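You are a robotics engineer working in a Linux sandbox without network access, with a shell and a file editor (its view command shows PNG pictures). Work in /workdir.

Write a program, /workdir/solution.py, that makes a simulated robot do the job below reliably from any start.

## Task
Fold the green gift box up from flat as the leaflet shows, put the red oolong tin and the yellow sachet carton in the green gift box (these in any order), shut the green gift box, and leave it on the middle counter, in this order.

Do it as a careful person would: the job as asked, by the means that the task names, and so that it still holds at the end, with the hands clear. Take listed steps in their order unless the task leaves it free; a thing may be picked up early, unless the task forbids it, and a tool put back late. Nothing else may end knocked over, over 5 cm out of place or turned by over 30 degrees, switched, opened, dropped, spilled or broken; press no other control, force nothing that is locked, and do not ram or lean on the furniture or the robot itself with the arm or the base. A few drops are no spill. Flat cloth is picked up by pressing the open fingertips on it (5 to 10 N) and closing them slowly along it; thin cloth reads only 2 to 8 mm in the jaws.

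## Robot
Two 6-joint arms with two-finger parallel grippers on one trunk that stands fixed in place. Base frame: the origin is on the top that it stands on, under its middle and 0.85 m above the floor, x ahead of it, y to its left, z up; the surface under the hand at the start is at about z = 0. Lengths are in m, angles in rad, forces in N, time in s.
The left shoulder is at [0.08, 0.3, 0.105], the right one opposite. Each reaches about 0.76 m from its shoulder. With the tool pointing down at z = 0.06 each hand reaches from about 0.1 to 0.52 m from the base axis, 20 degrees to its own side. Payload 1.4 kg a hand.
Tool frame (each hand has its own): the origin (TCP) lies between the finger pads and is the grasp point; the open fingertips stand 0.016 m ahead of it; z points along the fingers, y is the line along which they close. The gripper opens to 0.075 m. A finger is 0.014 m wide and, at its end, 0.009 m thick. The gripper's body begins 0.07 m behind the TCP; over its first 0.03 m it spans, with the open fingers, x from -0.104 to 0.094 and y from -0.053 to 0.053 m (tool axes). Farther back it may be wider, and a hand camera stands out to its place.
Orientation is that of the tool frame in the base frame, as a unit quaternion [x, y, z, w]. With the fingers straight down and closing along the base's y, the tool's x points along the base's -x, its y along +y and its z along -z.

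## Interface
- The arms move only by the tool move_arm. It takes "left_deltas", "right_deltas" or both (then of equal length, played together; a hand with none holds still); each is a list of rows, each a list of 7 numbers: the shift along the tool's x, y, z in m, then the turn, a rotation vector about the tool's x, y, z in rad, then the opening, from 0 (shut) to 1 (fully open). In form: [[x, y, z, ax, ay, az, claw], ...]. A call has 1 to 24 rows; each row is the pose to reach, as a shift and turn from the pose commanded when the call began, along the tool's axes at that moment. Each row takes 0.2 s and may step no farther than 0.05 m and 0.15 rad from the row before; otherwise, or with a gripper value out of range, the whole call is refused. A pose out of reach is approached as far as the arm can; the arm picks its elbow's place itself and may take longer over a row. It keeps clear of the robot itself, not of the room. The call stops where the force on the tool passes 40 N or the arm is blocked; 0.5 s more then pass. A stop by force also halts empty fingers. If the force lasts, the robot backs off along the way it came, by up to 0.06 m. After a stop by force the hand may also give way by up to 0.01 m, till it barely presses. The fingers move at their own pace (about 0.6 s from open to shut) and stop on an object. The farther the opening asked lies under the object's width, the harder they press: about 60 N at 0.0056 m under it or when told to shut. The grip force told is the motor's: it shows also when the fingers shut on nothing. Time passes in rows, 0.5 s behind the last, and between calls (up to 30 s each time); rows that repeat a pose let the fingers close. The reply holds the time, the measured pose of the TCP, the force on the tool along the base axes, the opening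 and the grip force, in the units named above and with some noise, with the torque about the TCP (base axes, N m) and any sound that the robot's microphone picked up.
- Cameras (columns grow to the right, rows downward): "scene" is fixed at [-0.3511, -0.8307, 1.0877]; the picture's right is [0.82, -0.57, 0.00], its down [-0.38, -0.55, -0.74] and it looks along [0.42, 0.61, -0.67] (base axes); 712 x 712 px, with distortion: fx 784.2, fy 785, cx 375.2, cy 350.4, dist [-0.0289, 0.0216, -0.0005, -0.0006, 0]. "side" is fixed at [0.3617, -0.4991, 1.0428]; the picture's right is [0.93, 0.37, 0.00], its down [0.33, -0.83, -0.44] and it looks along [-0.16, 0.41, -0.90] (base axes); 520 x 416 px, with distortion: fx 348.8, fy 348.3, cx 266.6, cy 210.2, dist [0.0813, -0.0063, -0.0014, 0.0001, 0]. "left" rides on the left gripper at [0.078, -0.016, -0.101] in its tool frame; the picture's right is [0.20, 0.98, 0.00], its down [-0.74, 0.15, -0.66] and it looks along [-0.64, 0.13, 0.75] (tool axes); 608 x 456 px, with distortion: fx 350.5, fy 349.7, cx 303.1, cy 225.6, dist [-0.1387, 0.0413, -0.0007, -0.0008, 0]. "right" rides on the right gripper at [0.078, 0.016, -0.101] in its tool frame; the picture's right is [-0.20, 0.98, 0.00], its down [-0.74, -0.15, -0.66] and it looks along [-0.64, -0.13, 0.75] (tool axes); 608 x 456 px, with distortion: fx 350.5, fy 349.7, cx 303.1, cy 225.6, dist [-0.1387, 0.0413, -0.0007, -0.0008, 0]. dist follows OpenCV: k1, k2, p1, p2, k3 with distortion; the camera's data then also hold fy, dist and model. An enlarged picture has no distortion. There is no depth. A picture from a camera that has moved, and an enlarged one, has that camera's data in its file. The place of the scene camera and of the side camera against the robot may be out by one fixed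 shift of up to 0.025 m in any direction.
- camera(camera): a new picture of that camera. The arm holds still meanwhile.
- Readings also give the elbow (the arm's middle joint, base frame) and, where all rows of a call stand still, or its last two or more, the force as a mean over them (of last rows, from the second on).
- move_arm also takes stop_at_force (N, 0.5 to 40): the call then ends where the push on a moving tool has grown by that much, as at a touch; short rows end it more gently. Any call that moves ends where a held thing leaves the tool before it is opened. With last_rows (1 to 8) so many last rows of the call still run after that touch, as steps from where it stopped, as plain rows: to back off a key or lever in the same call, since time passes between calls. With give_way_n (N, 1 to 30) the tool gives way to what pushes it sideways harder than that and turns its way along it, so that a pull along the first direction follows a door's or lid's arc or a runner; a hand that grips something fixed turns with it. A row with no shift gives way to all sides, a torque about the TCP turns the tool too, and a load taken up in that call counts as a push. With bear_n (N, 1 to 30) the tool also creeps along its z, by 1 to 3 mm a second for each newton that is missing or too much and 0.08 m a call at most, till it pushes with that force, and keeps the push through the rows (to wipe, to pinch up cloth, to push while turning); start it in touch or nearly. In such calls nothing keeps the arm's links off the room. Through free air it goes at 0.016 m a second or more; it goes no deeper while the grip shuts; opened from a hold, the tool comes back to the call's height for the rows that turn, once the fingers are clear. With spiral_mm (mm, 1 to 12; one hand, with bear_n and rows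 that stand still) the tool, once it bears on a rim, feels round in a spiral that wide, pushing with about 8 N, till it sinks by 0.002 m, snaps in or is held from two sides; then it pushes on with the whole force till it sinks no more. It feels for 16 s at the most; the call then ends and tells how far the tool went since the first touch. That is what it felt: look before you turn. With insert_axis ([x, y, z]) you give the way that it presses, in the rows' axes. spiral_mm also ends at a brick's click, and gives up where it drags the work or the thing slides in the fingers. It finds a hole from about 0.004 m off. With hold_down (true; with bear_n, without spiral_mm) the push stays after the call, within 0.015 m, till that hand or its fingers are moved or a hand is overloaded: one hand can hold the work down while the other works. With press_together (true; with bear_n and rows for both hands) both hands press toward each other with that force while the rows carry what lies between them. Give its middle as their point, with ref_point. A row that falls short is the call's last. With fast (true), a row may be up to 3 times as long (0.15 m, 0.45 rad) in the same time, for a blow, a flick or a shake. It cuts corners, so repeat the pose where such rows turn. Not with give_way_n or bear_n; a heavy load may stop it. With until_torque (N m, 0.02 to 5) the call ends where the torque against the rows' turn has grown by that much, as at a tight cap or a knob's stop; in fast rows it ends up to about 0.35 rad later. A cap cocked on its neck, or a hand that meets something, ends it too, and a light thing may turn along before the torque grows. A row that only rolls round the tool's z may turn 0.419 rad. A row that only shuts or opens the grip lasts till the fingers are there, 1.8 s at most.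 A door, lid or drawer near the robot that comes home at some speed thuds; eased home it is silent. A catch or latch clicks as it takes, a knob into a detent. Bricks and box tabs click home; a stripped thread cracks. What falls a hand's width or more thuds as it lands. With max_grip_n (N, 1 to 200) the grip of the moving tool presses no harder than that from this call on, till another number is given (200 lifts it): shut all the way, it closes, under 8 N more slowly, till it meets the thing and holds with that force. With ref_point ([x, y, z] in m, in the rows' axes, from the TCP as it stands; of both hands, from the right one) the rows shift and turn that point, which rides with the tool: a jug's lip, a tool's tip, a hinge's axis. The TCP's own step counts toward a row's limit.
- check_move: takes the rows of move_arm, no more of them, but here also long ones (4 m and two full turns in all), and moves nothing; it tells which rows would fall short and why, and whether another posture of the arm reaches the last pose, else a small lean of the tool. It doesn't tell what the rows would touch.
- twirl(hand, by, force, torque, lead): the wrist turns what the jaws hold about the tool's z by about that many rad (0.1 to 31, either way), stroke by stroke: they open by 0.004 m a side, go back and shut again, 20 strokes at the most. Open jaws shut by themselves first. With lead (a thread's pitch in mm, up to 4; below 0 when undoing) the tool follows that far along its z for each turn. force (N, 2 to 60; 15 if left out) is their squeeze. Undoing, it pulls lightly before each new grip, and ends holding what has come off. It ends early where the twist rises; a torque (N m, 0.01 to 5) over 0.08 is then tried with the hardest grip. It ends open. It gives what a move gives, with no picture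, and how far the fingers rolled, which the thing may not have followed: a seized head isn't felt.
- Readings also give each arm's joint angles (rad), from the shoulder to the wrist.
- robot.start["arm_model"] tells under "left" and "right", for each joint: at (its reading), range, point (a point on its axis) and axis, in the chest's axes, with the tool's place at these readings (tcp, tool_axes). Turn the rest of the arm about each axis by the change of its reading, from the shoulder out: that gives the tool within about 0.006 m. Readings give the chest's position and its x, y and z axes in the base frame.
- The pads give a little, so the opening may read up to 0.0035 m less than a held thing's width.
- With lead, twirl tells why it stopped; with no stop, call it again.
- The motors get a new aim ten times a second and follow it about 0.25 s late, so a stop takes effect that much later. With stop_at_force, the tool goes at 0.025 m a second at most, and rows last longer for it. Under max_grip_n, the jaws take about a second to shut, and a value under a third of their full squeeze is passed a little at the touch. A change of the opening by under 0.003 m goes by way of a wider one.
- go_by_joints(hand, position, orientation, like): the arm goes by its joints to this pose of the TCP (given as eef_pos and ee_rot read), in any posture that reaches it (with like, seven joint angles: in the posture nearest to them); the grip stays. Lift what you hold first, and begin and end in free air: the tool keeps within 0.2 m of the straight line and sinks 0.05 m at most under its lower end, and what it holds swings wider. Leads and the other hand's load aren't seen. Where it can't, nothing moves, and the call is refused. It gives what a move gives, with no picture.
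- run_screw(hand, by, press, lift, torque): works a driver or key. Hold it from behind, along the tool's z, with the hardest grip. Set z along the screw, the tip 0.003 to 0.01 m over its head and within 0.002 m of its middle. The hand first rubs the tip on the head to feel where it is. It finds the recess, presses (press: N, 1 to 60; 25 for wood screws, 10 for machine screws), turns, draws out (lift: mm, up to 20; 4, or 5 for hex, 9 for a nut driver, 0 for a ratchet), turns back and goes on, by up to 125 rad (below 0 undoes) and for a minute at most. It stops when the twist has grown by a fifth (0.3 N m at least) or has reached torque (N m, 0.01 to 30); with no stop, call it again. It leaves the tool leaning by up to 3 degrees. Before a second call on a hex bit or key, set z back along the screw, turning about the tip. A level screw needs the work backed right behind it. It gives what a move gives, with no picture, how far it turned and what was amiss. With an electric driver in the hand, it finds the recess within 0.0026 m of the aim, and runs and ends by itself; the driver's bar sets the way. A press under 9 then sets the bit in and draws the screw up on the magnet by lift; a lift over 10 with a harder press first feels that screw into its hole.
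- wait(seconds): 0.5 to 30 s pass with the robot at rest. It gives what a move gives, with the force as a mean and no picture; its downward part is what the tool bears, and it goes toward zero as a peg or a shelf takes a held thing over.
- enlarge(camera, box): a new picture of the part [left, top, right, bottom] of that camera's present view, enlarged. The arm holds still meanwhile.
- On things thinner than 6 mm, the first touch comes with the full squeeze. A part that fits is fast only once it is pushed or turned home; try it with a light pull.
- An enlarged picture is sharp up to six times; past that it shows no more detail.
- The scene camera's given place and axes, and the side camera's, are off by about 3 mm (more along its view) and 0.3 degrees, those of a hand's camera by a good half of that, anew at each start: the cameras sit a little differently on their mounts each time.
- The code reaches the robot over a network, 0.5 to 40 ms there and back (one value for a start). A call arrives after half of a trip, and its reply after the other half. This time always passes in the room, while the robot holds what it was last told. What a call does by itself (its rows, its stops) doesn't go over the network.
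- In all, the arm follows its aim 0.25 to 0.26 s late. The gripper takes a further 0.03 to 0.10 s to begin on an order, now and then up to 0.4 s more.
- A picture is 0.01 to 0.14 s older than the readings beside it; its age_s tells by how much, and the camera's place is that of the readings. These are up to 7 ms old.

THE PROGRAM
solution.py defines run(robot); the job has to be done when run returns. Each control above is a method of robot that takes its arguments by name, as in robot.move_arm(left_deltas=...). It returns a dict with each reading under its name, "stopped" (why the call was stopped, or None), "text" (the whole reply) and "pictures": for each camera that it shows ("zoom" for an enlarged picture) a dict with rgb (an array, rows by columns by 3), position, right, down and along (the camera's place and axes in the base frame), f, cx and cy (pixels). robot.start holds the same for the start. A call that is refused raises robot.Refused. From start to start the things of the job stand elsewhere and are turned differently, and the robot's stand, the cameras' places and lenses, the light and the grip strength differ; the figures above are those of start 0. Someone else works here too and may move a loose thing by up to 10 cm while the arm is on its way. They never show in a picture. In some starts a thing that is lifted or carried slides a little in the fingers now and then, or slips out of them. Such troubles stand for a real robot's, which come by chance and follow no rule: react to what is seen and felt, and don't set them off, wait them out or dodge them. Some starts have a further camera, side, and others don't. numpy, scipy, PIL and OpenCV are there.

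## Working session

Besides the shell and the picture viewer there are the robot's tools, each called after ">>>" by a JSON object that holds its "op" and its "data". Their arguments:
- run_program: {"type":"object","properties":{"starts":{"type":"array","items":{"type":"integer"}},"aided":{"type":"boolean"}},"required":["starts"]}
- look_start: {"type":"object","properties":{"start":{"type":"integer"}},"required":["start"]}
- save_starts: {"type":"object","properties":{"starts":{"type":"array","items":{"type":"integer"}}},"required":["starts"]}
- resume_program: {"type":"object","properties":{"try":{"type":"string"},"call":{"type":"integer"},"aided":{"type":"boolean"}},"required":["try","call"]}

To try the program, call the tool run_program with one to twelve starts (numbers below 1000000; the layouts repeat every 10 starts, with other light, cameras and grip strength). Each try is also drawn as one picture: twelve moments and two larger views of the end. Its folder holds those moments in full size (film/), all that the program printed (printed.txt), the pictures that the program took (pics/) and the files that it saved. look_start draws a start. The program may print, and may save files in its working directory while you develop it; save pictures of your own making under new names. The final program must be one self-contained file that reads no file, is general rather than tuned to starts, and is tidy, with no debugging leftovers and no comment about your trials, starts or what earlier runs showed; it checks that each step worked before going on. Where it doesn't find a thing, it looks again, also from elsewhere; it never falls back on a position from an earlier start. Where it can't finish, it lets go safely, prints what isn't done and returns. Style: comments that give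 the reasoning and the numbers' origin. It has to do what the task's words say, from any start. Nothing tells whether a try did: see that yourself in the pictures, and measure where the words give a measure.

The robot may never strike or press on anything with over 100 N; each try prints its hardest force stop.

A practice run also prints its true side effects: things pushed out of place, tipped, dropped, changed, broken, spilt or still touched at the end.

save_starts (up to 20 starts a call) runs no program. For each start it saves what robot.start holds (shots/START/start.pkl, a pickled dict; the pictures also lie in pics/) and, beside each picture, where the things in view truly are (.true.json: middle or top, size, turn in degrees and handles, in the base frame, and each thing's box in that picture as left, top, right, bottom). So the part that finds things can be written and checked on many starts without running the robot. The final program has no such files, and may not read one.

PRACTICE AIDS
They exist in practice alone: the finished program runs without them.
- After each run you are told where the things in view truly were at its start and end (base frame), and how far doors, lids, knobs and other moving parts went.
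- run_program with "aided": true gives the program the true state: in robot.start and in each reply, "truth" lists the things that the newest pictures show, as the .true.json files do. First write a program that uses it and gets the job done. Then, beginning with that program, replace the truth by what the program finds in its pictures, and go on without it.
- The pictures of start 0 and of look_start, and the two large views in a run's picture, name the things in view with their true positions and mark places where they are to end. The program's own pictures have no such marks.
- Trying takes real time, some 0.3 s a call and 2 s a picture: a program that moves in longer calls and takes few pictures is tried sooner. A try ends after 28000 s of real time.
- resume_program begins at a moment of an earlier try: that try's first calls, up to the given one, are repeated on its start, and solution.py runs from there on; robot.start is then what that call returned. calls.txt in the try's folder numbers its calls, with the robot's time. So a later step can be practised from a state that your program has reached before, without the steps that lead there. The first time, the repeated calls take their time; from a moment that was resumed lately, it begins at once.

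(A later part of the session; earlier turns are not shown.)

```bash
cd /workdir/dev; cat lib1.py lib2.py lib3.py
```

```text
import json, pickle, time, glob
np.set_printoptions(precision=1, suppress=True, linewidth=200)
SIDES = ('left', 'right')
X, Y, Z = np.eye(3)
def unit(v): return np.asarray(v, float) / np.linalg.norm(v)
def turn(axis, deg): return rot(unit(axis) * np.radians(deg))
def rv(R): return Rot.from_matrix(R).as_rotvec()
def tool(z, x):
    z = unit(z); x = unit(x - z * np.dot(x, z)); return np.c_[x, np.cross(z, x), z]
def lean(d, t): return unit(d) * np.sin(np.radians(t)) - Z * np.cos(np.radians(t))
def at(p, R, tip=(0, 0, 16)): return pose(np.asarray(p, float) - R @ tip, R)
def about(c, axis, deg): R = turn(axis, deg); return pose(c - R @ c, R)
def mix(A, B, f): return pose(A[:3, 3] + f * (B[:3, 3] - A[:3, 3]), A[:3, :3] @ rot(f * rv(A[:3, :3].T @ B[:3, :3])))
def reading(r, h): return pose(np.array(r[h + '_eef_pos']) * 1e3, Rot.from_quat(r[h + '_ee_rot']).as_matrix())
FOOT = {'left': np.array([60., 300, 105]), 'right': np.array([60., -300, 105])}
L1, L2, BEND, L4, L5, OFF = 264., 252.3, .2403, 74., 166.4, 43.9
LO = np.array([-2.58, -1.5359, .0349, -1.5359, -1.5359, -2.0595]); HI = np.array([2.58, 2.0595, 3.0543, 1.5359, 1.5359, 2.0595])
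def rz(a): c, s = np.cos(a), np.sin(a); return np.array([[c, -s, 0], [s, c, 0], [0, 0, 1]])
def ry(a): c, s = np.cos(a), np.sin(a); return np.array([[c, 0, s], [0, 1, 0], [-s, 0, c]])
def rx(a): c, s = np.cos(a), np.sin(a); return np.array([[1, 0, 0], [0, c, -s], [0, s, c]])
def canon(h, j):
    m = -1 if h == 'left' else 1
    return np.array([m * j[0], j[1], j[3], j[4], m * (j[5] - np.pi / 2), m * j[6]])
def fk(h, q, full=False):
    A = rz(q[0]); S = FOOT[h] + A @ [20, 0, 0]
    E = S + A @ ry(q[1]) @ [0, 0, L1]
    W = E + A @ ry(q[1] + q[2] - BEND) @ [0, 0, L2]
    B = A @ ry(q[1] + q[2] + q[3]); P5 = W + B @ [0, 0, L4]
    R = B @ rx(q[4]) @ rz(q[5]); p = P5 + R @ [OFF, 0, L5]
    return (pose(p, R), S, E, W, P5, A, B) if full else pose(p, R)
def ik(h, T):
    p, R = T[:3, 3], T[:3, :3]
    P5 = p - R @ [OFF, 0, L5] - FOOT[h]
    q1 = np.arctan2(P5[1], P5[0]); M = rz(-q1) @ R
    q5 = -np.arcsin(M[1, 2]); pitch = np.arctan2(M[0, 2], M[2, 2]) % (2 * np.pi)
    q6 = np.arctan2(M[1, 0], M[1, 1])
    r = np.hypot(P5[0], P5[1]) - 20 - L4 * np.sin(pitch); z = P5[2] - L4 * np.cos(pitch)
    c = (r * r + z * z - L1 * L1 - L2 * L2) / (2 * L1 * L2)
    e = np.arccos(np.clip(c, -1, 1)); q2 = np.arctan2(r, z) - np.arctan2(L2 * np.sin(e), L1 + L2 * np.cos(e))
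    q = np.array([q1, q2, e + BEND, pitch - q2 - e - BEND, q5, q6])
    return q, min(np.min(q - LO), np.min(HI - q), (.97 - c) * 4)
class Short(Exception): pass
class Dev:
    def __init__(s, robot):
        s.s0 = robot.start; s.r = robot; s.log = []; s.n = 0; s.last = robot.start; s.truth = {}; s.keep = {}
        s.cmd = {h: reading(robot.start, h) for h in SIDES}; s.claw = {h: 1. for h in SIDES}
        s.note(robot.start, 'start')
    def note(s, r, what, **kw):
        if 'left_eef_pos' in r: s.last = r
        for t in r.get('truth', []) or []: s.truth[t['name']] = t
        e = {k: v for k, v in r.items() if k != 'pictures'}
        e.update(what=what, n=s.n, kw=kw, state=pickle.dumps((s.cmd, s.claw, s.keep)), pics=list(r.get('pictures', {})))
        s.log.append(e)
    def save(s): pickle.dump(s.log, open('log.pkl', 'wb'))
    def call(s, name, **kw):
        if s.log: s.log[-1]['state'] = s.state0 if hasattr(s, 'state0') else pickle.dumps((s.cmd, s.claw, s.keep))
        s.__dict__.pop('state0', None)
        s.n += 1; r = getattr(s.r, name)(**kw); s.note(r, name, **kw)
        for l in r['text'].split('\n'):
            if any(w in l for w in ('sound', 'click', 'heard', 'thud', 'short', 'clear')): print('NOTE', s.n, l[:250])
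        return r
    def mark(s): s.__dict__.setdefault('state0', pickle.dumps((s.cmd, s.claw, s.keep)))
    def read(s, h): return reading(s.last, h)
    def width(s, h): return s.last[h + '_gripper_width'] * 1e3
    def show(s, h, tag=''):
        C, M = s.cmd[h], s.read(h)
        print(s.n, tag, h[0], 't%.0f' % s.last['time_s'], 'at', M[:3, 3], 'lag', M[:3, 3] - C[:3, 3], np.degrees(rv(M[:3, :3] @ C[:3, :3].T)), 'F', np.round(s.last[h + '_wrist_force']), 'w%.1f' % s.width(h), 'g%.0f' % s.last[h + '_finger_force'], (s.last['stopped'] or '')[:80])
    def joints(s, h, T):
        s.state0 = pickle.dumps((s.cmd, s.claw, s.keep)); s.cmd[h] = T.copy()
        return s.call('go_by_joints', hand=h, position=(T[:3, 3] / 1e3).tolist(), orientation=Rot.from_matrix(T[:3, :3]).as_quat().tolist())
    def go(s, step=40, rad=.14, hold=0, **kw):
        ways = {h: kw.pop(h) for h in SIDES if h in kw}; rows = {h: [] for h in ways}
        cur = {h: (s.cmd[h], s.claw[h]) for h in ways}
        for i in range(len(next(iter(ways.values())))):
            nxt = {}
            for h in ways:
                w = ways[h][i]; w = w if isinstance(w, tuple) else (w, None)
                nxt[h] = tuple(c if x is None else x for c, x in zip(cur[h], w))
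            k = max(1, *[int(np.ceil(max(np.linalg.norm(nxt[h][0][:3, 3] - cur[h][0][:3, 3]) / step, np.linalg.norm(rv(cur[h][0][:3, :3].T @ nxt[h][0][:3, :3])) / rad) - 1e-9)) for h in ways])
            for j in range(1, k + 1):
                for h in ways: rows[h].append((mix(cur[h][0], nxt[h][0], j / k), cur[h][1] + j / k * (nxt[h][1] - cur[h][1])))
            cur = nxt
        for h in ways: rows[h] += [rows[h][-1]] * hold
        for a in range(0, len(next(iter(rows.values()))), 24):
            args = {}; s.mark()
            for h in ways:
                part = rows[h][a:a + 24]; I = inv(s.cmd[h])
                args[h + '_deltas'] = [[*map(float, (I @ T)[:3, 3] / 1e3), *map(float, rv((I @ T)[:3, :3])), float(np.clip(c, 0, 1))] for T, c in part]
                s.cmd[h], s.claw[h] = part[-1]
            r = s.call('move_arm', **args, **kw)
            if 'out of reach' in r['text']: raise Short()
            if r['stopped']:
                print('STOP', s.n, r['stopped'][:130])
                for h in SIDES: s.cmd[h] = s.read(h)
                break
        return r
    def look(s, h): return Cam(s.call('camera', camera=h)['pictures'][h])
    def zoom(s, p, size=200, cam='scene'):
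        c = Cam(s.s0['pictures'][cam]); x, y = c.pix(np.array(p, float)); k = c.f[0] * size / np.linalg.norm(p - c.T[:3, 3]) / 2; W, H = c.size
        return s.call('enlarge', camera=cam, box=[int(max(0, x - k)), int(max(0, y - k * H / W)), int(min(W, x + k)), int(min(H, y + k * H / W))])
    def box(s): return from_truth(s.truth.values())
    def changed(s, a):
        old = s.__dict__.setdefault('shown', {}); new = {n: v for n, v in sorted(a.items()) if abs(v - old.get(n, 0)) > 1.4}; old.update(new)
        return ' '.join('%s=%.0f' % x for x in new.items())
    def angles(s):
        B, a = s.box(); b = s.truth['green gift box']
        return '%s %.0f t%s | ' % (np.array(b['centre']) * 1e3, b['yaw'] + 90, b['tilt']) + s.changed(a)
def resume(robot, name, n):
    f = glob.glob('/workdir/runs/%s*' % name)[0]; log = pickle.load(open(f + '/log.pkl', 'rb'))
    d = Dev.__new__(Dev); d.r = robot; d.n = n; d.log = [x for x in log if x['n'] <= n]; d.truth = {}
    d.cmd, d.claw, d.keep = pickle.loads(d.log[-1]['state'])
    for x in d.log:
        if 'left_eef_pos' in x: d.last = x
        for t in x.get('truth', []) or []: d.truth[t['name']] = t
    d.s0 = pickle.load(open('/workdir/shots/%s/start.pkl' % f.split('start')[-1].split('_')[0], 'rb'))
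    return d
SLACK = np.radians([.35, .2, .35, 1.35, .52, .48])
GIVE = 1 / np.array([200, 400, 280, 14, 15, 10.])
TIP = np.array([0, 0, 16.]); NIL = np.zeros(3)
def up(z): return pose([0, 0, z])
def D(a): return np.array([np.cos(np.radians(a)), np.sin(np.radians(a)), 0])
def ori(az, t, cam): return turn(np.cross(D(az), Z), t) @ tool(-Z, D(cam))
def gravq(h, q):
    T, S, E, W, P5, A, B = fk(h, q, True); ax = [Z, A[:, 1], A[:, 1], A[:, 1], B[:, 0], T[:3, 2]]; pt = [FOOT[h], S, E, W, P5, P5]
    ms = [(1.2, (S + E) / 2, 2), (1., (E + W) / 2, 3), (.5, (W + P5) / 2, 4), (.4, P5, 5), (.8, P5 + T[:3, 2] * 70, 6)]
    return np.array([sum(9.81 * m * ((p - pt[j])[0] * ax[j][1] - (p - pt[j])[1] * ax[j][0]) for m, p, k in ms if j < k) / 1e3 for j in range(6)])
def off(h, y, q): return np.radians(y[:6] + np.r_[0, y[9:13], 0] * gravq(h, q))
def stand(h, y): R = rot(np.radians([*y[16:18], 0])); return pose(FOOT[h] - R @ FOOT[h] + y[13:16], R)
def real(h, y, q): return stand(h, y) @ fk(h, q + off(h, y, q))
def levers(h, q):
    T, S, E, W, P5, A, B = fk(h, q, True); ax = np.array([Z, A[:, 1], A[:, 1], A[:, 1], B[:, 0], T[:3, 2]])
    return np.cross(ax, apply(T, TIP) - np.array([FOOT[h], S, E, W, P5, P5])) / 1e3
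def flex(y): return np.radians([0, *y[9:13], 0])
def load(d, h):
    "joint torques beyond friction, from how far the joints trail their command"
    e = ik(h, d.cmd[h])[0] - ik(h, d.read(h))[0]; return np.sign(e) * np.maximum(abs(e) - SLACK, 0) / GIVE
def true(d, h):
    y = d.keep['cal'][h]; return real(h, y, ik(h, d.read(h))[0] - flex(y) * load(d, h))
def way(w): w = w if isinstance(w, tuple) else (w,); return w + (None,) * (3 - len(w))
def move(d, step=35, rad=.08, hold=0, ff=True, **kw):
    "waypoints: pose or (pose, claw, force that the tip is to exert); None keeps the last"
    ways = {h: kw.pop(h) for h in SIDES if h in kw}; K = d.keep; d.mark(); moved = list(ways)
    for h in K.pop('stale', []): ways.setdefault(h, [None] * len(ways[moved[0]]))
    rows = {h: [] for h in ways}
    for h in ways: K.setdefault('aim', {}).setdefault(h, true(d, h)); K.setdefault('dir', {}).setdefault(h, np.zeros(6)); K.setdefault('F', {}).setdefault(h, NIL)
    cur = {h: (K['aim'][h], d.claw[h], K['F'][h]) for h in ways}
    for i in range(len(next(iter(ways.values())))):
        nxt = {h: tuple(c if x is None else x for c, x in zip(cur[h], way(ways[h][i]))) for h in ways}
        k = max(1, *[int(np.ceil(max(np.linalg.norm(nxt[h][0][:3, 3] - cur[h][0][:3, 3]) / step, np.linalg.norm(rv(cur[h][0][:3, :3].T @ nxt[h][0][:3, :3])) / rad, np.linalg.norm((nxt[h][2] - cur[h][2]) * np.array([1, 1, .2])) / 2) - 1e-9)) for h in ways])
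        for j in range(1, k + 1):
            for h in ways: rows[h].append((mix(cur[h][0], nxt[h][0], j / k), *[cur[h][m] + j / k * (nxt[h][m] - cur[h][m]) for m in (1, 2)]))
        cur = nxt
    out = {}
    for h in ways:
        y = K['cal'][h]; qr = K.setdefault('q', {}).get(h, ik(h, d.read(h))[0]); e = K['dir'][h]; out[h] = []; low = 9
        for T, c, F in rows[h]:
            q, m = ik(h, inv(stand(h, y)) @ T); q = q - off(h, y, q)
            go = abs(q - qr) > .0015
            e = np.where(go, np.sign(q - qr), e * .5); qr = np.where(go, q, qr)
            q = q + e * SLACK * ff + (GIVE + flex(y)) * (levers(h, q) @ F); low = min(low, m + .1, (HI - q).min(), (q - LO).min())
            out[h].append((fk(h, q), c))
        if low < .03: print('!! reach', h, round(low, 2))
        K['dir'][h] = e; K['aim'][h] = cur[h][0]; K['F'][h] = cur[h][2]; K['q'][h] = qr
    r = d.go(step=49, rad=.148, hold=hold, **out, **kw)
    if r['stopped']:
        for h in moved: K['aim'][h] = true(d, h); K['F'][h] = NIL
        K['stale'] = [h for h in SIDES if h not in moved]
    return r
def lifted(h, T, z):
    for k in range(12):
        U = up(max(0, z - T[2, 3])) @ T; rad = unit((U[:3, 3] - FOOT[h]) * [1, 1, 0])
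        U[:3, :3] = turn(np.cross(rad, Z), 4 * k) @ U[:3, :3]
        if ik(h, U)[1] > .12: return U
    return U
def travel(d, h, T, claw=None, up=100):
    "up, over by joints, down"
    A = d.keep.get('aim', {}).get(h, true(d, h)); a, b = lifted(h, A, up), lifted(h, T, up); qa, qb = ik(h, a)[0], ik(h, b)[0]
    if np.linalg.norm(A[:3, 3] - T[:3, 3]) < 60: return move(d, **{h: [(T, claw)]})
    n = int(np.ceil(max(np.linalg.norm(a[:3, 3] - b[:3, 3]) / 33, np.linalg.norm(rv(a[:3, :3].T @ b[:3, :3])) / .075))) + 1; mid = []
    for f in np.linspace(0, 1, n)[1:]:
        M = fk(h, qa + f * (qb - qa)); M[2, 3] = a[2, 3] + f * (b[2, 3] - a[2, 3]); mid.append((M, claw))
    return move(d, **{h: [a] + mid + [(T, claw)]})
def home(d, h, z=130): travel(d, h, pose([300, 290 if h == 'left' else -290, 130], np.diag([-1., 1, -1])), up=z)
def seen(d, h):
    "box pose in this hand's calibrated frame (truth angles)"
    cam = d.look(h); M = d.read(h); T = true(d, h)
    cam.T = T @ pose(d.keep['cal'][h][6:9]) @ inv(M) @ cam.T
    B, a = d.box(); C, x, m, n, uv = fitcam(cam, B, a, T[:3, 3], ks=(14, 8, 5, 4))
    print(d.n, 'seen', h[0], x[:3], np.degrees(x[3:]), '%.2f' % m, n)
    return pose(-x[:3]) @ B if m < .5 and n > 30 else B
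def spin(k, a):
    R = np.zeros((len(a), 3, 3)); i, j = (k + 1) % 3, (k + 2) % 3
    R[:, k, k] = 1; R[:, i, i] = R[:, j, j] = np.cos(a); R[:, j, i] = np.sin(a); R[:, i, j] = -np.sin(a); return R
def _hand():
    finger = [(x, r, 16 - b, r + 1) for b, r, back, n in ((4, 4, 3, 2), (13, 4, 8, 2), (24, 4.5, 19, 3), (37, 7, 30, 3), (52, 9, 45, 4), (68, 11, 77, 5)) for x in np.linspace(-back, 7 - r, n)]
    body = [(x, y, -79, 15) for x in np.linspace(-90, -4, 5) for y in (-35, -12, 12, 35)]
    body += [(-44, 0, z, 34) for z in (-112, -140)] + [(80, 0, -114, 30), (15, 0, -115, 16), (42, 0, -115, 16)]
    return np.array(finger, float), np.array(body, float)
FINGER, PALM = _hand()
RADII = np.r_[FINGER[:, 3], FINGER[:, 3], PALM[:, 3], 35, 44, 62, [38] * 10, [48] * 2]
NHAND = 2 * len(FINGER) + len(PALM)
def balls(h, Q, w):
    "centres of the balls that stand for arm and hand, for each row of joint angles; w is the opening"
    Q = np.atleast_2d(Q); A = spin(2, Q[:, 0]); link = lambda a: A @ spin(1, a)
    S = FOOT[h] + A[:, :, 0] * 20; E = S + link(Q[:, 1])[:, :, 2] * L1; W = E + link(Q[:, 1] + Q[:, 2] - BEND)[:, :, 2] * L2
    B = link(Q[:, 1:4].sum(1)); P5 = W + B[:, :, 2] * L4; R = B @ spin(0, Q[:, 4]) @ spin(2, Q[:, 5])
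    F = FINGER[:, :3] + [0, w / 2, 0]; H = np.r_[F, F * [1, -1, 1], PALM[:, :3]] + [OFF, 0, L5]
    arm = [P5, P5 - 62 * B[:, :, 0], W + link(Q[:, 1] + Q[:, 2]) @ [14, 0, 4]] + [W + f * (E - W) for f in (.2, .4, .6, .8, 1)] + [E + f * (S - E) for f in (.2, .4, .6, .8, 1)] + [0 * S + FOOT[h] - z * Z for z in (35, 70)]
    return np.concatenate([P5[:, None] + H @ R.transpose(0, 2, 1), np.stack(arm, 1)], 1)
FAR = np.array([cv2.distanceTransform(np.pad((RASTER[::4, ::4] != i).astype(np.uint8), 80, constant_values=1), cv2.DIST_L2, 5) for i in range(len(NAMES))])
def apart(P, Q, rp, rq):
    return (np.sqrt(np.maximum((P * P).sum(-1)[..., None] + (Q * Q).sum(-1)[..., None, :] - 2 * P @ np.swapaxes(Q, -1, -2), 0)) - rq).min(-1) - rp
PAD = np.r_[[7] * 2 * len(FINGER), [0] * 20, 9, 9, 15, 0, 0, 0, 0, -7]
def rod(P, a, b):
    u = b - a; t = np.clip(((P - a) * u).sum(-1) / (u * u).sum(-1), 0, 1); return np.linalg.norm(P - a - t[..., None] * u, axis=-1)
def room(h, Q, w, world):
    "gap from each ball to each obstacle, by name"
    P = balls(h, Q, w)[:, :NHAND + 8]; r = RADII[:NHAND + 8]; out = {}
    for i, n in enumerate(NAMES):
        L = apply(inv(world['box'][n]), P)
        side = FAR[i][np.clip(L[..., 1] + 310, 0, 619).astype(int), np.clip(L[..., 0] + 200, 0, 559).astype(int)]
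        out[n] = np.hypot(side, np.maximum(abs(L[..., 2] - CARD / 2) - CARD / 2, 0)) - r
    for n, (T, half) in world['items'].items(): out[n] = np.linalg.norm(np.maximum(abs(apply(inv(T), P)) - half, 0), axis=-1) - r
    out['counter'] = P[..., 2] - r
    out['leaflet'] = (world['leaflet'] + .45 * P[..., 2] - P[..., 0]) * .91 - r - 5
    A = balls(h, Q, 75); P75 = A[:, :NHAND + 3]; F = FOOT[h]
    out['body'] = np.min([rod(P75, F - 100 * Z, F - 31 * Z) - 62, rod(P75, A[:, NHAND + 12, None], A[:, NHAND + 7, None]) - 45, rod(P75, 26 * Z, 27 * Z) - 50,
                          rod(P75, np.array([16, 0, 60]), np.array([-116, 0, 400])) - 19, np.linalg.norm(P75 - [-17, F[1], -2], axis=-1) - 138], 0) - r[:NHAND + 3] - PAD
    for k, (q, width) in world['arms'].items():
        if k != h: out['other arm'] = apart(P, balls(k, q, width), r, RADII) - 8
    return out
def least(gaps): return np.min([g.min(1) for g in gaps.values()], 0)
def plan(h, q0, q1, w, world, want=14):
    "joint path with room all along: straight if that will do, else bent at two points found by random search"
    f = np.linspace(0, 1, 31); reach = np.array([300, 350, 300, 240, 170, 80.])
    def paths(V):
        K = np.concatenate([np.zeros((len(V), 1, 6)), V, np.zeros((len(V), 1, 6))], 1)
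        bend = np.array([np.interp(f, [0, .2, .5, .8, 1], e) for e in np.eye(5)])
        return q0 + f[:, None] * (q1 - q0) + np.einsum('kf,nkj->nfj', bend, K)
    ends = np.minimum(least(room(h, [q0, q1], w, world)), want)
    def cost(V):
        Q = paths(V); gap = least(room(h, Q.reshape(-1, 6), w, world)).reshape(len(V), -1)
        step = np.linalg.norm(np.diff(Q, axis=1) * reach, axis=2); s = np.c_[np.zeros(len(V)), np.cumsum(step, 1)]
        need = np.minimum(want, np.minimum(ends[0] + .12 * s, ends[1] + .12 * (s[:, -1:] - s)))
        lack = np.maximum(need - gap, 0) + 300 * np.maximum(np.maximum(LO + .05 - Q, Q - HI + .05), 0).sum(2)
        return s[:, -1] + (lack[:, 1:] * (step + 10)).sum(1) * 2, lack.max(1)
    rng = np.random.default_rng(0); V = np.zeros((1, 3, 6)); c, lack = cost(V); spread = np.ones((3, 6)) * 70 / reach
    for it in range(30):
        if lack[0] < 1 and (it == 0 or it > 4): break
        U = V[0] + (rng.normal(size=(24, 3, 6)) * .6 + rng.normal(size=(24, 1, 6)) * .8) * spread * rng.choice([.15, .4, 1], (24, 1, 1))
        U = np.r_[V[:1], U, V[:1] * .85]; c, lack = cost(U); o = np.argsort(c); V, lack = U[o], lack[o]
    return paths(V[:1])[0], lack[0]
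def scene(d, B=None, ang=None):
    b, a = d.box(); items = {}
    for n in ('red oolong tin', 'yellow sachet carton'):
        t = d.truth[n]; items[n] = (pose(np.array(t['centre']) * 1e3, rz(np.radians(t['yaw']))), np.array(t['size']) * 500)
    return dict(box=fold(b if B is None else B, a if ang is None else ang), items=items, leaflet=d.keep.get('leaflet', 400), arms={k: (ik(k, d.keep.get('aim', {}).get(k, d.read(k)))[0], 75 * d.claw[k]) for k in SIDES})
def travel(d, h, T, claw=None, up=None):
    A = d.keep.get('aim', {}).get(h, true(d, h)); c = d.claw[h] if claw is None else claw; t = time.process_time()
    Q, lack = plan(h, ik(h, A)[0], ik(h, T)[0], 75 * max(c, d.claw[h]), scene(d))
    if lack > 3: print('!! tight route', h, '%.0f' % lack, '%.1fs' % (time.process_time() - t))
    Ts = [fk(h, q) for q in Q]; keep = [Ts[0]]
    for a, b in zip(Ts[1:], Ts[2:]):
        if np.linalg.norm(b[:3, 3] - keep[-1][:3, 3]) > 34 or np.linalg.norm(rv(b[:3, :3].T @ keep[-1][:3, :3])) > .11: keep.append(a)
    return move(d, rad=.115, **{h: [(K, c) for K in keep[1:] + [T]]})
def tell(h, T, w, world, skip=(), near=12):
    q, m = ik(h, T); g = room(h, q, w, world); tips = np.r_[FINGER[:, 2], FINGER[:, 2]] > -near - 1
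    o = {n: (np.r_[v[0, :len(tips)][~tips], v[0, len(tips):]] if n in skip or n == 'counter' else v[0]).min() for n, v in g.items()}; o['ik'] = m * 150
    return o, 'q%s ' % np.degrees(q).round().astype(int) + ' '.join('%s:%.0f' % x for x in sorted(o.items(), key=lambda x: x[1])[:4] if x[1] < 30)
def best(d, h, B, pts, states, skip, oris=None, n=3):
    k = 'left' if h == 'right' else 'right'; out = []; Ws = []
    for a, T, w in states: W = scene(d, B, a); W['arms'][k] = (ik(k, T)[0], w); Ws.append(W)
    for p in pts:
        for o in oris or [(az, t, (az + 180 + c) % 360) for az in range(0, 360, 20) for t in (15, 28, 40) for c in (-90, -60, -30, 0, 30, 60, 90)]:
            H = at(apply(B, p), B[:3, :3] @ ori(*o))
            if ik(h, H)[1] < .15: continue
            out.append((*min((round(float(v), 1), m) for W in Ws for m, v in tell(h, H, 0, W, skip, 25)[0].items()), p, o))
    for x in sorted(out, reverse=True)[:n]: print(x)
```

```bash
cd /workdir/dev; grep -n "^def " prim.py; cat e42.py e39.py e38.py e36.py e33.py e32.py e19.py
```

```text
1:def begin(robot):
4:def corner(R, w, *dirs):
7:def watch(d, p=(150, 0, 30), size=330):
9:def tips(d, h, B=None): return apply(inv(d.box()[0] if B is None else B) @ true(d, h), TIP)
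10:def rep(d, t, *hs):
12:def touches(d, Ts, force=8):
18:def pull(d, to):
25:def hold(d, h, p, R, force=25, claw=0):
30:def leave(d, h, off=(0, 0, 40), claw=None):
33:def bent(n, th): return {n: th / 2, 'top' + n[-1]: th / 2} if n[:5] == 'inner' else {n: th}
34:def total(a, n): return a[n] + a.get('top' + n[-1], 0) if n[:5] == 'inner' else a[n]
35:def arc(n, along, R, drop, th):
39:def lift(d, h, n, along, R, ths, N=7, wait=0, rest=None):
54:def earpinch(n, be, r=38, v=98):
57:def run(robot):
63:def sweep(d, h, P, ths, F=None, n=5, look=(30, 0, 70), size=380, name=''):
66:def wingpush(B, th, off=0):
71:def behind(ang, n, along, R, z):
80:def push(d, h, n, along, R, radius, ths, rest=84, F=1.5):
87:def against(ang, n, p, R, w=0, side=-1):
93:def earpoint(n, r=36, z=22): return (1 if n[0] == 'b' else -1) * (51.4 + z), (1 if n[-1] == 'L' else -1) * (80 + r)
94:def mirror(s, az, t, cam): return ori(s * az, t, s * cam)
95:def drag(d, h, to, v=35):
102:def ear(d, n, top=148, wait=5):
111:def holder(d, h, v=40):
113:def park(d, h): travel(d, h, at([250, 270 if h == 'left' else -270, 120], ori(0, 0, 180)))
114:def flaphold(d, h):
116:def wallgrip(s, a, v=48, t=25): return at(apply(fold(np.eye(4), a)['front'], [-51.4 - 38, s * v, 1.5]), turn(Y, 0) @ mirror(-s, 90, t, 270))
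117:def wallhold(d, h, force=10):
120:def letgo(d, h, claw=.35, back=45):
122:def earpoint(n, r=40, z=11): return (1 if n[0] == 'b' else -1) * (51.4 + z), (1 if n[-1] == 'L' else -1) * (80 + r)
124:def ear(d, n, top=142, wait=5):
133:def park(d, h): travel(d, h, at([230, 250 if h == 'left' else -250, 90], ori(0, 0, 150 if h == 'left' else 210)))
135:def wallhold(d, h, to, force=10):
139:def wallgrip(s, a, v=48, t=28, th=81):
141:def shift(d, h, to, force=10):
144:def reach(d, h, T, off, claw=None):
147:def ear(d, n, top=128, wait=5):
156:def RI(s): return lambda th: turn(Y, -np.interp(th, [45, 100], [0, 24])) @ tool(lean(-s * Y, np.interp(th, [45, 90, 144, 180], [-3, 0, 12, 8])), -X)
157:def RO(s): return lambda th: turn(Y, -np.interp(th, [0, 20, 50], [12, 22, 30])) @ tool(lean(-s * Y, np.interp(th, [45, 90], [-3, 15])), -X)
158:def jaw(s, p, tilt, w, fwd=30):
161:def straddle(s, th, tilt, w, depth, u=-3):
164:def floorhold(d, h):
166:def crease(d, s):
172:def roll(d, s, free):
181:def floorhold(d, h):
183:def sideway(d, s, a):
191:def roll2(d, s, free):
203:def against(ang, n, p, R, w=0, side=-1, anchor=TIP):
209:def over(s, th, ps, r, tilt, fwd, u, w=42):
213:def side(d, s, free):
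237:def over(s, th, ph, ps, r, tilt, fwd, u, w):
241:def side(d, s, free):
259:def again(d, **kw):
265:def held(s, th, x, tilt, fwd=12, u=-4):
269:def topfold(d, s, TH=80):
291:def roll3(d, s, free):
304:def roll4(d, s, free):
319:def upright(d, h, th=92):
324:def earhold(d, h, th=90):
329:def lift1(d, s, path, Ns, along=-20):
342:def backfold(d, to, top=156):
355:def wallhold(d, h, to=None, force=10, t=38):
359:def ear(d, n, top=135, wait=5):
368:def raiseside(d, s, TH=90):
383:def roll5(d, s, free=None):
396:def flaphold(d, s):
398:def straddle(s, th, tilt, w, depth, u=8, fwd=40):
401:def upback(d, s, th=93):
406:def sidehold(d, s, to=None, force=8):
411:def side2(d, s):
416:def put(d, h, name, level, t=20):
425:def wing(d, s, wmin=9):
440:def roll5(d, s, free=None):
452:def rollB(d, s):
461:def put(d, h, name, t=12):
470:def fronthold(d, h, to=None, force=8):
474:def wing(d, s, wmin=9, keep=False):
491:def tuckway(d, h, B, ks, r=32, tag='tuck'):
499:def shut(d, s=-1):
FROM = ('076_start9', 354)
def job(d):
    wing(d, 1); park(d, 'left'); letgo(d, 'right'); park(d, 'right')
    fronthold(d, 'left', flat_pose(245, 100, -25)); watch(d, (0, 0, 80), 380); wing(d, -1, keep=True); shut(d)
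FROM = ('075_start9', 322)
def job(d):
    put(d, 'right', 'yellow sachet carton'); park(d, 'right')
    put(d, 'left', 'red oolong tin'); park(d, 'left')
    fronthold(d, 'right', flat_pose(235, -20, 0)); wing(d, 1); park(d, 'left'); letgo(d, 'right'); park(d, 'right')
FROM = ('074_start9', 306)
def job(d):
    d.look('right'); print(d.angles()); letgo(d, 'left', .5, 60); park(d, 'left'); rollB(d, -1); a = d.box()[1]
    if a['outerR'] < 85: return
    put(d, 'right', 'yellow sachet carton', 0); park(d, 'right')
    put(d, 'left', 'red oolong tin', 1); park(d, 'left'); watch(d, (0, 0, 50), 380)
FROM = ('067_start9', 218)
def job(d):
    upback(d, 1); roll5(d, 1); a = d.box()[1]
    if a['outerL'] < 85: return
    letgo(d, 'right'); park(d, 'right'); side2(d, -1); a = d.box()[1]
    if a['outerR'] < 85: return
    put(d, 'right', 'yellow sachet carton', 0); park(d, 'right')
    letgo(d, 'left', .6, 60); put(d, 'left', 'red oolong tin', 1)
FROM = ('066_start9', 148)
def job(d):
    d.truth['green gift box back wall']['now'] = 89
    wallhold(d, 'right', flat_pose(242, -35, 0), 2); letgo(d, 'right'); flaphold(d, 1)
    lift1(d, 1, [(0, t) for t in (12, 24, 36, 50)], [7, 5, 5, 4]); leave(d, 'right', (-8, -8, 15))
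    wallhold(d, 'right'); ear(d, 'bearL'); ear(d, 'fearL'); raiseside(d, 1); roll5(d, 1)
FROM = ('044_start9', 127)
def job(d):
    park(d, 'left'); backfold(d, flat_pose(255, 15, 0))
FROM = ('037_start9', 62)
RF = lambda th: turn(X, -np.interp(th, [45, 90, 120], [0, 25, 30])) @ tool(lean(X, np.interp(th, [45, 90, 144], [-3, 0, 15])), Y)
def job(d):
    B = d.box()[0]; h = 'left'; move(d, right=[pose([0, -90, 20]) @ d.keep['aim']['right']])
    move(d, step=12, left=[flat_pose(213, 40, -28) @ inv(B) @ d.keep['aim'][h]]); watch(d, (100, 0, 80), 420); rep(d, 'drag', h)
    A = d.keep['aim'][h]; move(d, left=[(A, .4), (A, .4), A @ pose([0, 0, -45])]); watch(d, (100, 0, 80), 420); B = d.box()[0]
    travel(d, 'left', B @ at([-125, 45, 40], ori(0, 0, 90)), 0)
    hold(d, 'right', apply(B, [8, -35, 3]), B[:3, :3] @ ori(140, 28, 260), force=28)
    lift(d, 'left', 'front', 38, RF, (20, 45), N=8)
    lift(d, 'left', 'front', 38, RF, (45, 90, 144), N=6, wait=6); watch(d, (0, 0, 50), 380)
    leave(d, 'right', (0, 0, 10)); travel(d, 'left', at([250, 280, 120], ori(0, 0, 180)))
    h = 'right'; B, a = d.box(); G = earpinch('bearR', 42)
    def P(th, B=B): return fold(B, dict(back=th))['back'] @ G
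    t0 = a['back']; travel(d, h, P(t0) @ pose([0, 0, -45]), .4); move(d, step=10, right=[P(t0)]); rep(d, 'open', h)
    move(d, hold=4, right=[(P(t0), 0)]); d.look(h); rep(d, 'shut', h)
    to = flat_pose(280, 60, -10)
    def Q(th): return P(th, mix(B, to, np.clip((th - 70) / 50, 0, 1)))
    sweep(d, h, Q, (t0, 70, 100, 125, 145), lambda t: -3 * Z); d.call('wait', seconds=6)
    to2 = flat_pose(240, 30, 0)
    move(d, step=12, right=[P(t, to) for t in np.linspace(145, 87, 7)] + [(P(87, to2), None, NIL)]); watch(d, (0, 0, 70), 400)
    A = d.keep['aim'][h]; move(d, right=[(A, .35), (A, .35), A @ pose([0, 0, -50])]); watch(d, (0, 0, 70), 400)
```

```bash
cd /workdir/dev; sed -n '1,62p;87,94p;133,146p;158,160p;203,208p;237,240p;259,268p' prim.py
```

```text
def begin(robot):
    d = Dev(robot); B, _ = d.box(); d.keep['start'] = n = {41: 3, 29: 5, 69: 9}[round(B[1, 3])]
    d.keep['cal'] = pickle.load(open('/workdir/dev/cal.pkl', 'rb'))[n]; return d
def corner(R, w, *dirs):
    "tip corner (tool frame) farthest along the sum of dirs"
    C = np.array([[x, y * (w / 2 + 8), 16] for x in (-7, 7) for y in (-1, 1)]); return C[np.argmax(C @ R.T @ sum(dirs))]
def watch(d, p=(150, 0, 30), size=330):
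    d.zoom(apply(d.box()[0], p), size); print('   ', d.angles())
def tips(d, h, B=None): return apply(inv(d.box()[0] if B is None else B) @ true(d, h), TIP)
def rep(d, t, *hs):
    print(d.n, t, *['%s %s e%s r%s F%s w%.0f' % (h[0], tips(d, h), (apply(true(d, h), TIP) - apply(d.keep['aim'][h], TIP)).round(), np.degrees(rv(true(d, h)[:3, :3] @ d.keep['aim'][h][:3, :3].T)).round(), np.round(d.last[h + '_wrist_force']), d.width(h)) for h in hs], d.angles())
def touches(d, Ts, force=8):
    "how much higher than T the surface is felt"
    move(d, step=3, **{h: [up(3) @ T, up(-5) @ T] for h, T in Ts.items()}); out = {}
    for h, T in Ts.items():
        F = d.last[h + '_wrist_force'][2]; out[h] = apply(true(d, h), TIP)[2] - apply(T, TIP)[2] + .03 * max(F, 0); print(d.n, 'touch', h, '%.1f F%.0f' % (out[h], F))
    return out
def pull(d, to):
    B = d.box()[0]; U = B[:3, 0]; R = tool(lean(U, 9), -U); T = {}
    for h, s in zip(SIDES, (1, -1)):
        T[h] = at(apply(B, [59, s * 142, 0]), R, [7, 0, 16]); travel(d, h, up(15) @ T[h], 0)
    dz = touches(d, T); G = {h: at([52, s * 136, 0], B[:3, :3].T @ R, [7, 0, 16]) for h, s in zip(SIDES, (1, -1))}
    move(d, step=8, rad=.03, hold=2, **{h: [(up(dz[h]) @ T[h], None, NIL), up(dz[h]) @ B @ G[h], up(dz[h]) @ to @ G[h]] for h in SIDES})
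    A = {h: true(d, h) for h in SIDES}; move(d, **{h: [pose([3, 0, 3]) @ A[h], pose([3, 0, 50]) @ A[h]] for h in SIDES}); watch(d)
def hold(d, h, p, R, force=25, claw=0):
    "press the fingertips on the card at point p"
    T = at(p, R); T = up(p[2] - apply(T, corner(R, 75 * claw, -Z))[2]) @ T
    travel(d, h, up(12) @ T, claw); dz = touches(d, {h: T})[h]
    move(d, **{h: [(up(dz) @ T, None, -force * Z)]}); rep(d, 'hold', h)
def leave(d, h, off=(0, 0, 40), claw=None):
    T = true(d, h); move(d, **{h: [(T, claw, NIL), pose(off) @ T]})
END = dict(front=61.1, tuck=53.9, innerL=58.5, innerR=58.5)
def bent(n, th): return {n: th / 2, 'top' + n[-1]: th / 2} if n[:5] == 'inner' else {n: th}
def total(a, n): return a[n] + a.get('top' + n[-1], 0) if n[:5] == 'inner' else a[n]
def arc(n, along, R, drop, th):
    "shut jaws touching panel n (parent flat) from outside at fold angle th (box frame)"
    c, ax, out = HINGE[n]; T = fold(np.eye(4), bent(n, th))[n]; p = apply(T, c + ax * along + out * END[n] - 1.5 * Z)
    return at(p - drop * (Z if th < 90 else T[:3, :3] @ out), R, [0, -8 * np.sign(R[:, 1] @ out), 16])
def lift(d, h, n, along, R, ths, N=7, wait=0, rest=None):
    "raise the free edge of panel n, whose parent lies flat, with the back of the shut jaws"
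    B, a = d.box(); c, ax, out = HINGE[n]; t0 = total(a, n); dz = 0; O = B[:3, :3] @ out
    z0 = apply(arc(n, along, R(t0), 0, t0), TIP)[2]; drop = np.clip(z0 - 2, 0, 13)
    def P(th, o=0, z=0): return up(dz + z) @ B @ pose(out * o) @ arc(n, along, R(th), drop, th)
    def F(th): return -O * np.interp(th, [45, 90, 150], [N, 3, 1.5]) + Z * np.interp(th, [90, 150], [0, -3])
    travel(d, h, P(t0, 8, 18 + drop), 0); B = seen(d, h)
    if drop < 4: dz = touches(d, {h: P(t0, 5, .4)})[h] + .4
    move(d, step=3, **{h: [(P(t0, 5), None, NIL), P(t0, 0), (P(t0), None, F(0))]}); rep(d, 'pre', h)
    move(d, step=1, **{h: [P(t0, 0, 2)]}); t0 += 2
    for th in ths:
        move(d, step=4 if t0 < 45 else 8, **{h: [(P(t), None, F(t)) for t in np.linspace(t0, th, 6)[1:]]}); d.look(h); rep(d, th, h); t0 = th
    if wait: d.call('wait', seconds=wait)
    t0 = max(.55 * (th - 13), 5) if rest is None else rest
    move(d, step=8, **{h: [(P(th - 10), None, F(th) / 2)] + [(P(t, 2), None, NIL) for t in np.linspace(th - 15, t0, 5)] + [P(t0, 10), P(t0, 10, 30)]}); d.look(h); rep(d, 'rest', h)
def earpinch(n, be, r=38, v=98):
    s = 1 if n[-1] == 'L' else -1; t = 1 if n[0] == 'b' else -1; b = np.radians(be)
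    return at([t * (51.4 + r), s * v, 1.5], tool(-np.array([t * np.sin(b), s * np.cos(b), 0]), np.array([-t, s, 0.])))
def run(robot):
    import traceback
    d = resume(robot, *FROM) if FROM else begin(robot)
    try: job(d)
    except Exception as e: print('FAILED', repr(e), [(f.name, f.lineno) for f in traceback.extract_tb(e.__traceback__)])
    finally: d.save()
def against(ang, n, p, R, w=0, side=-1):
    "fingertip at blank point p of panel n, backed off along the normal till the fingers just touch that face (box frame)"
    T = fold(np.eye(4), ang)[n]; H = at(apply(T, [*p, 0 if side < 0 else CARD]), R); F = FINGER[:, :3] + [0, w / 2, 0]; r = np.r_[FINGER[:, 3], FINGER[:, 3]]
    L = apply(inv(T) @ H, np.r_[F, F * [1, -1, 1]]); e = FAR[NAMES.index(n)][np.clip(L[:, 1] + 310, 0, 619).astype(int), np.clip(L[:, 0] + 200, 0, 559).astype(int)]
    depth = (L[:, 2] if side < 0 else CARD - L[:, 2]) + np.sqrt(np.maximum(r * r - e * e, 0))
    return pose(side * T[:3, 2] * np.max(depth[e < r], initial=0)) @ H
def earpoint(n, r=36, z=22): return (1 if n[0] == 'b' else -1) * (51.4 + z), (1 if n[-1] == 'L' else -1) * (80 + r)
def mirror(s, az, t, cam): return ori(s * az, t, s * cam)
def park(d, h): travel(d, h, at([230, 250 if h == 'left' else -250, 90], ori(0, 0, 150 if h == 'left' else 210)))
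EARS['b'][3:] = [(330, 48, 170), (330, 48, 165)]
def wallhold(d, h, to, force=10):
    s = 1 if h == 'left' else -1; B, a = d.box(); G = B @ wallgrip(s, a, 48, 28)
    travel(d, h, G @ pose([0, 0, -35]), .35); move(d, step=12, **{h: [G]}); move(d, hold=4, **{h: [(G, 0)]})
    G = to @ inv(B) @ G; move(d, step=12, rad=.04, hold=1, **{h: [(G, None, -2 * Z), (G, None, -force * Z)]}); rep(d, 'wall', h); watch(d, (0, 0, 50), 380)
def wallgrip(s, a, v=48, t=28, th=81):
    c, ax, _ = HINGE['front']; return about(c, ax, th - 90) @ at([-51.4, s * v, 39], mirror(-s, 90, t, 270))
def shift(d, h, to, force=10):
    G = to @ inv(d.box()[0]) @ true(d, h); G[2, 3] = d.keep['aim'][h][2, 3]
    move(d, step=12, rad=.04, hold=1, **{h: [(G, None, -2 * Z), (G, None, -force * Z)]}); rep(d, 'shift', h)
def reach(d, h, T, off, claw=None):
    "by way of a pose that stands off, the last bit slowly"
    travel(d, h, pose(off) @ T, claw); move(d, step=6, **{h: [pose(off) @ T, T]})
def jaw(s, p, tilt, w, fwd=30):
    "outer finger's pad edge at p"
    R = turn(X, -s * tilt) @ ori(0, fwd, 180); return at(p, R, [0, s * w / 2, 16])
def against(ang, n, p, R, w=0, side=-1, anchor=TIP):
    "fingertip at blank point p of panel n, backed off along the normal till the fingers just touch that face (box frame)"
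    T = fold(np.eye(4), ang)[n]; H = at(apply(T, [*p, 0 if side < 0 else CARD]), R, anchor); F = FINGER[:, :3] + [0, w / 2, 0]; r = np.r_[FINGER[:, 3], FINGER[:, 3]]
    L = apply(inv(T) @ H, np.r_[F, F * [1, -1, 1]]); e = FAR[NAMES.index(n)][np.clip(L[:, 1] + 310, 0, 619).astype(int), np.clip(L[:, 0] + 200, 0, 559).astype(int)]
    depth = (L[:, 2] if side < 0 else CARD - L[:, 2]) + np.sqrt(np.maximum(r * r - e * e, 0))
    return pose(side * T[:3, 2] * np.max(depth[e < r], initial=0)) @ H
def over(s, th, ph, ps, r, tilt, fwd, u, w):
    k = 'LR'[s < 0]; A = {'outer' + k: th, 'top' + k: ph, 'inner' + k: ps}; R = turn(X, -s * tilt) @ ori(0, fwd, 180)
    return against(A, 'inner' + k, (u, s * (151 + r)), R, w, anchor=[0, -s * (w / 2 + 4), 16]), w / 75, fold(np.eye(4), A)['inner' + k][:3, 2]
OVER = [(10, 7, 52, 33, 36, 3, -3, 0), (25, 8, 58, 30, 32, 10, -3, 0), (45, 8, 62, 28, 28, 22, 6, 30), (65, 8, 64, 28, 25, 32, 15, 42), (88, 9, 68, 29, 24, 36, 22, 42), (90, 10, 82, 30, 25, 38, 24, 42)]
def again(d, **kw):
    for _ in range(6):
        r = move(d, **kw)
        if 'left the tool' not in (r['stopped'] or ''): break
        kw.update({h: kw[h][-1:] for h in SIDES if h in kw})
    return r
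def held(s, th, x, tilt, fwd=12, u=-4):
    "shut jaws, tip x along the tool's axis short of the top crease"
    c, ax, _ = HINGE['outer' + 'LR'[s < 0]]; R = turn(X, -s * tilt) @ ori(0, fwd, 180)
    return at(apply(about(c, ax, th), [u, s * 144.3, 1.5]) - x * turn(X, -s * tilt) @ -Z, R)
```

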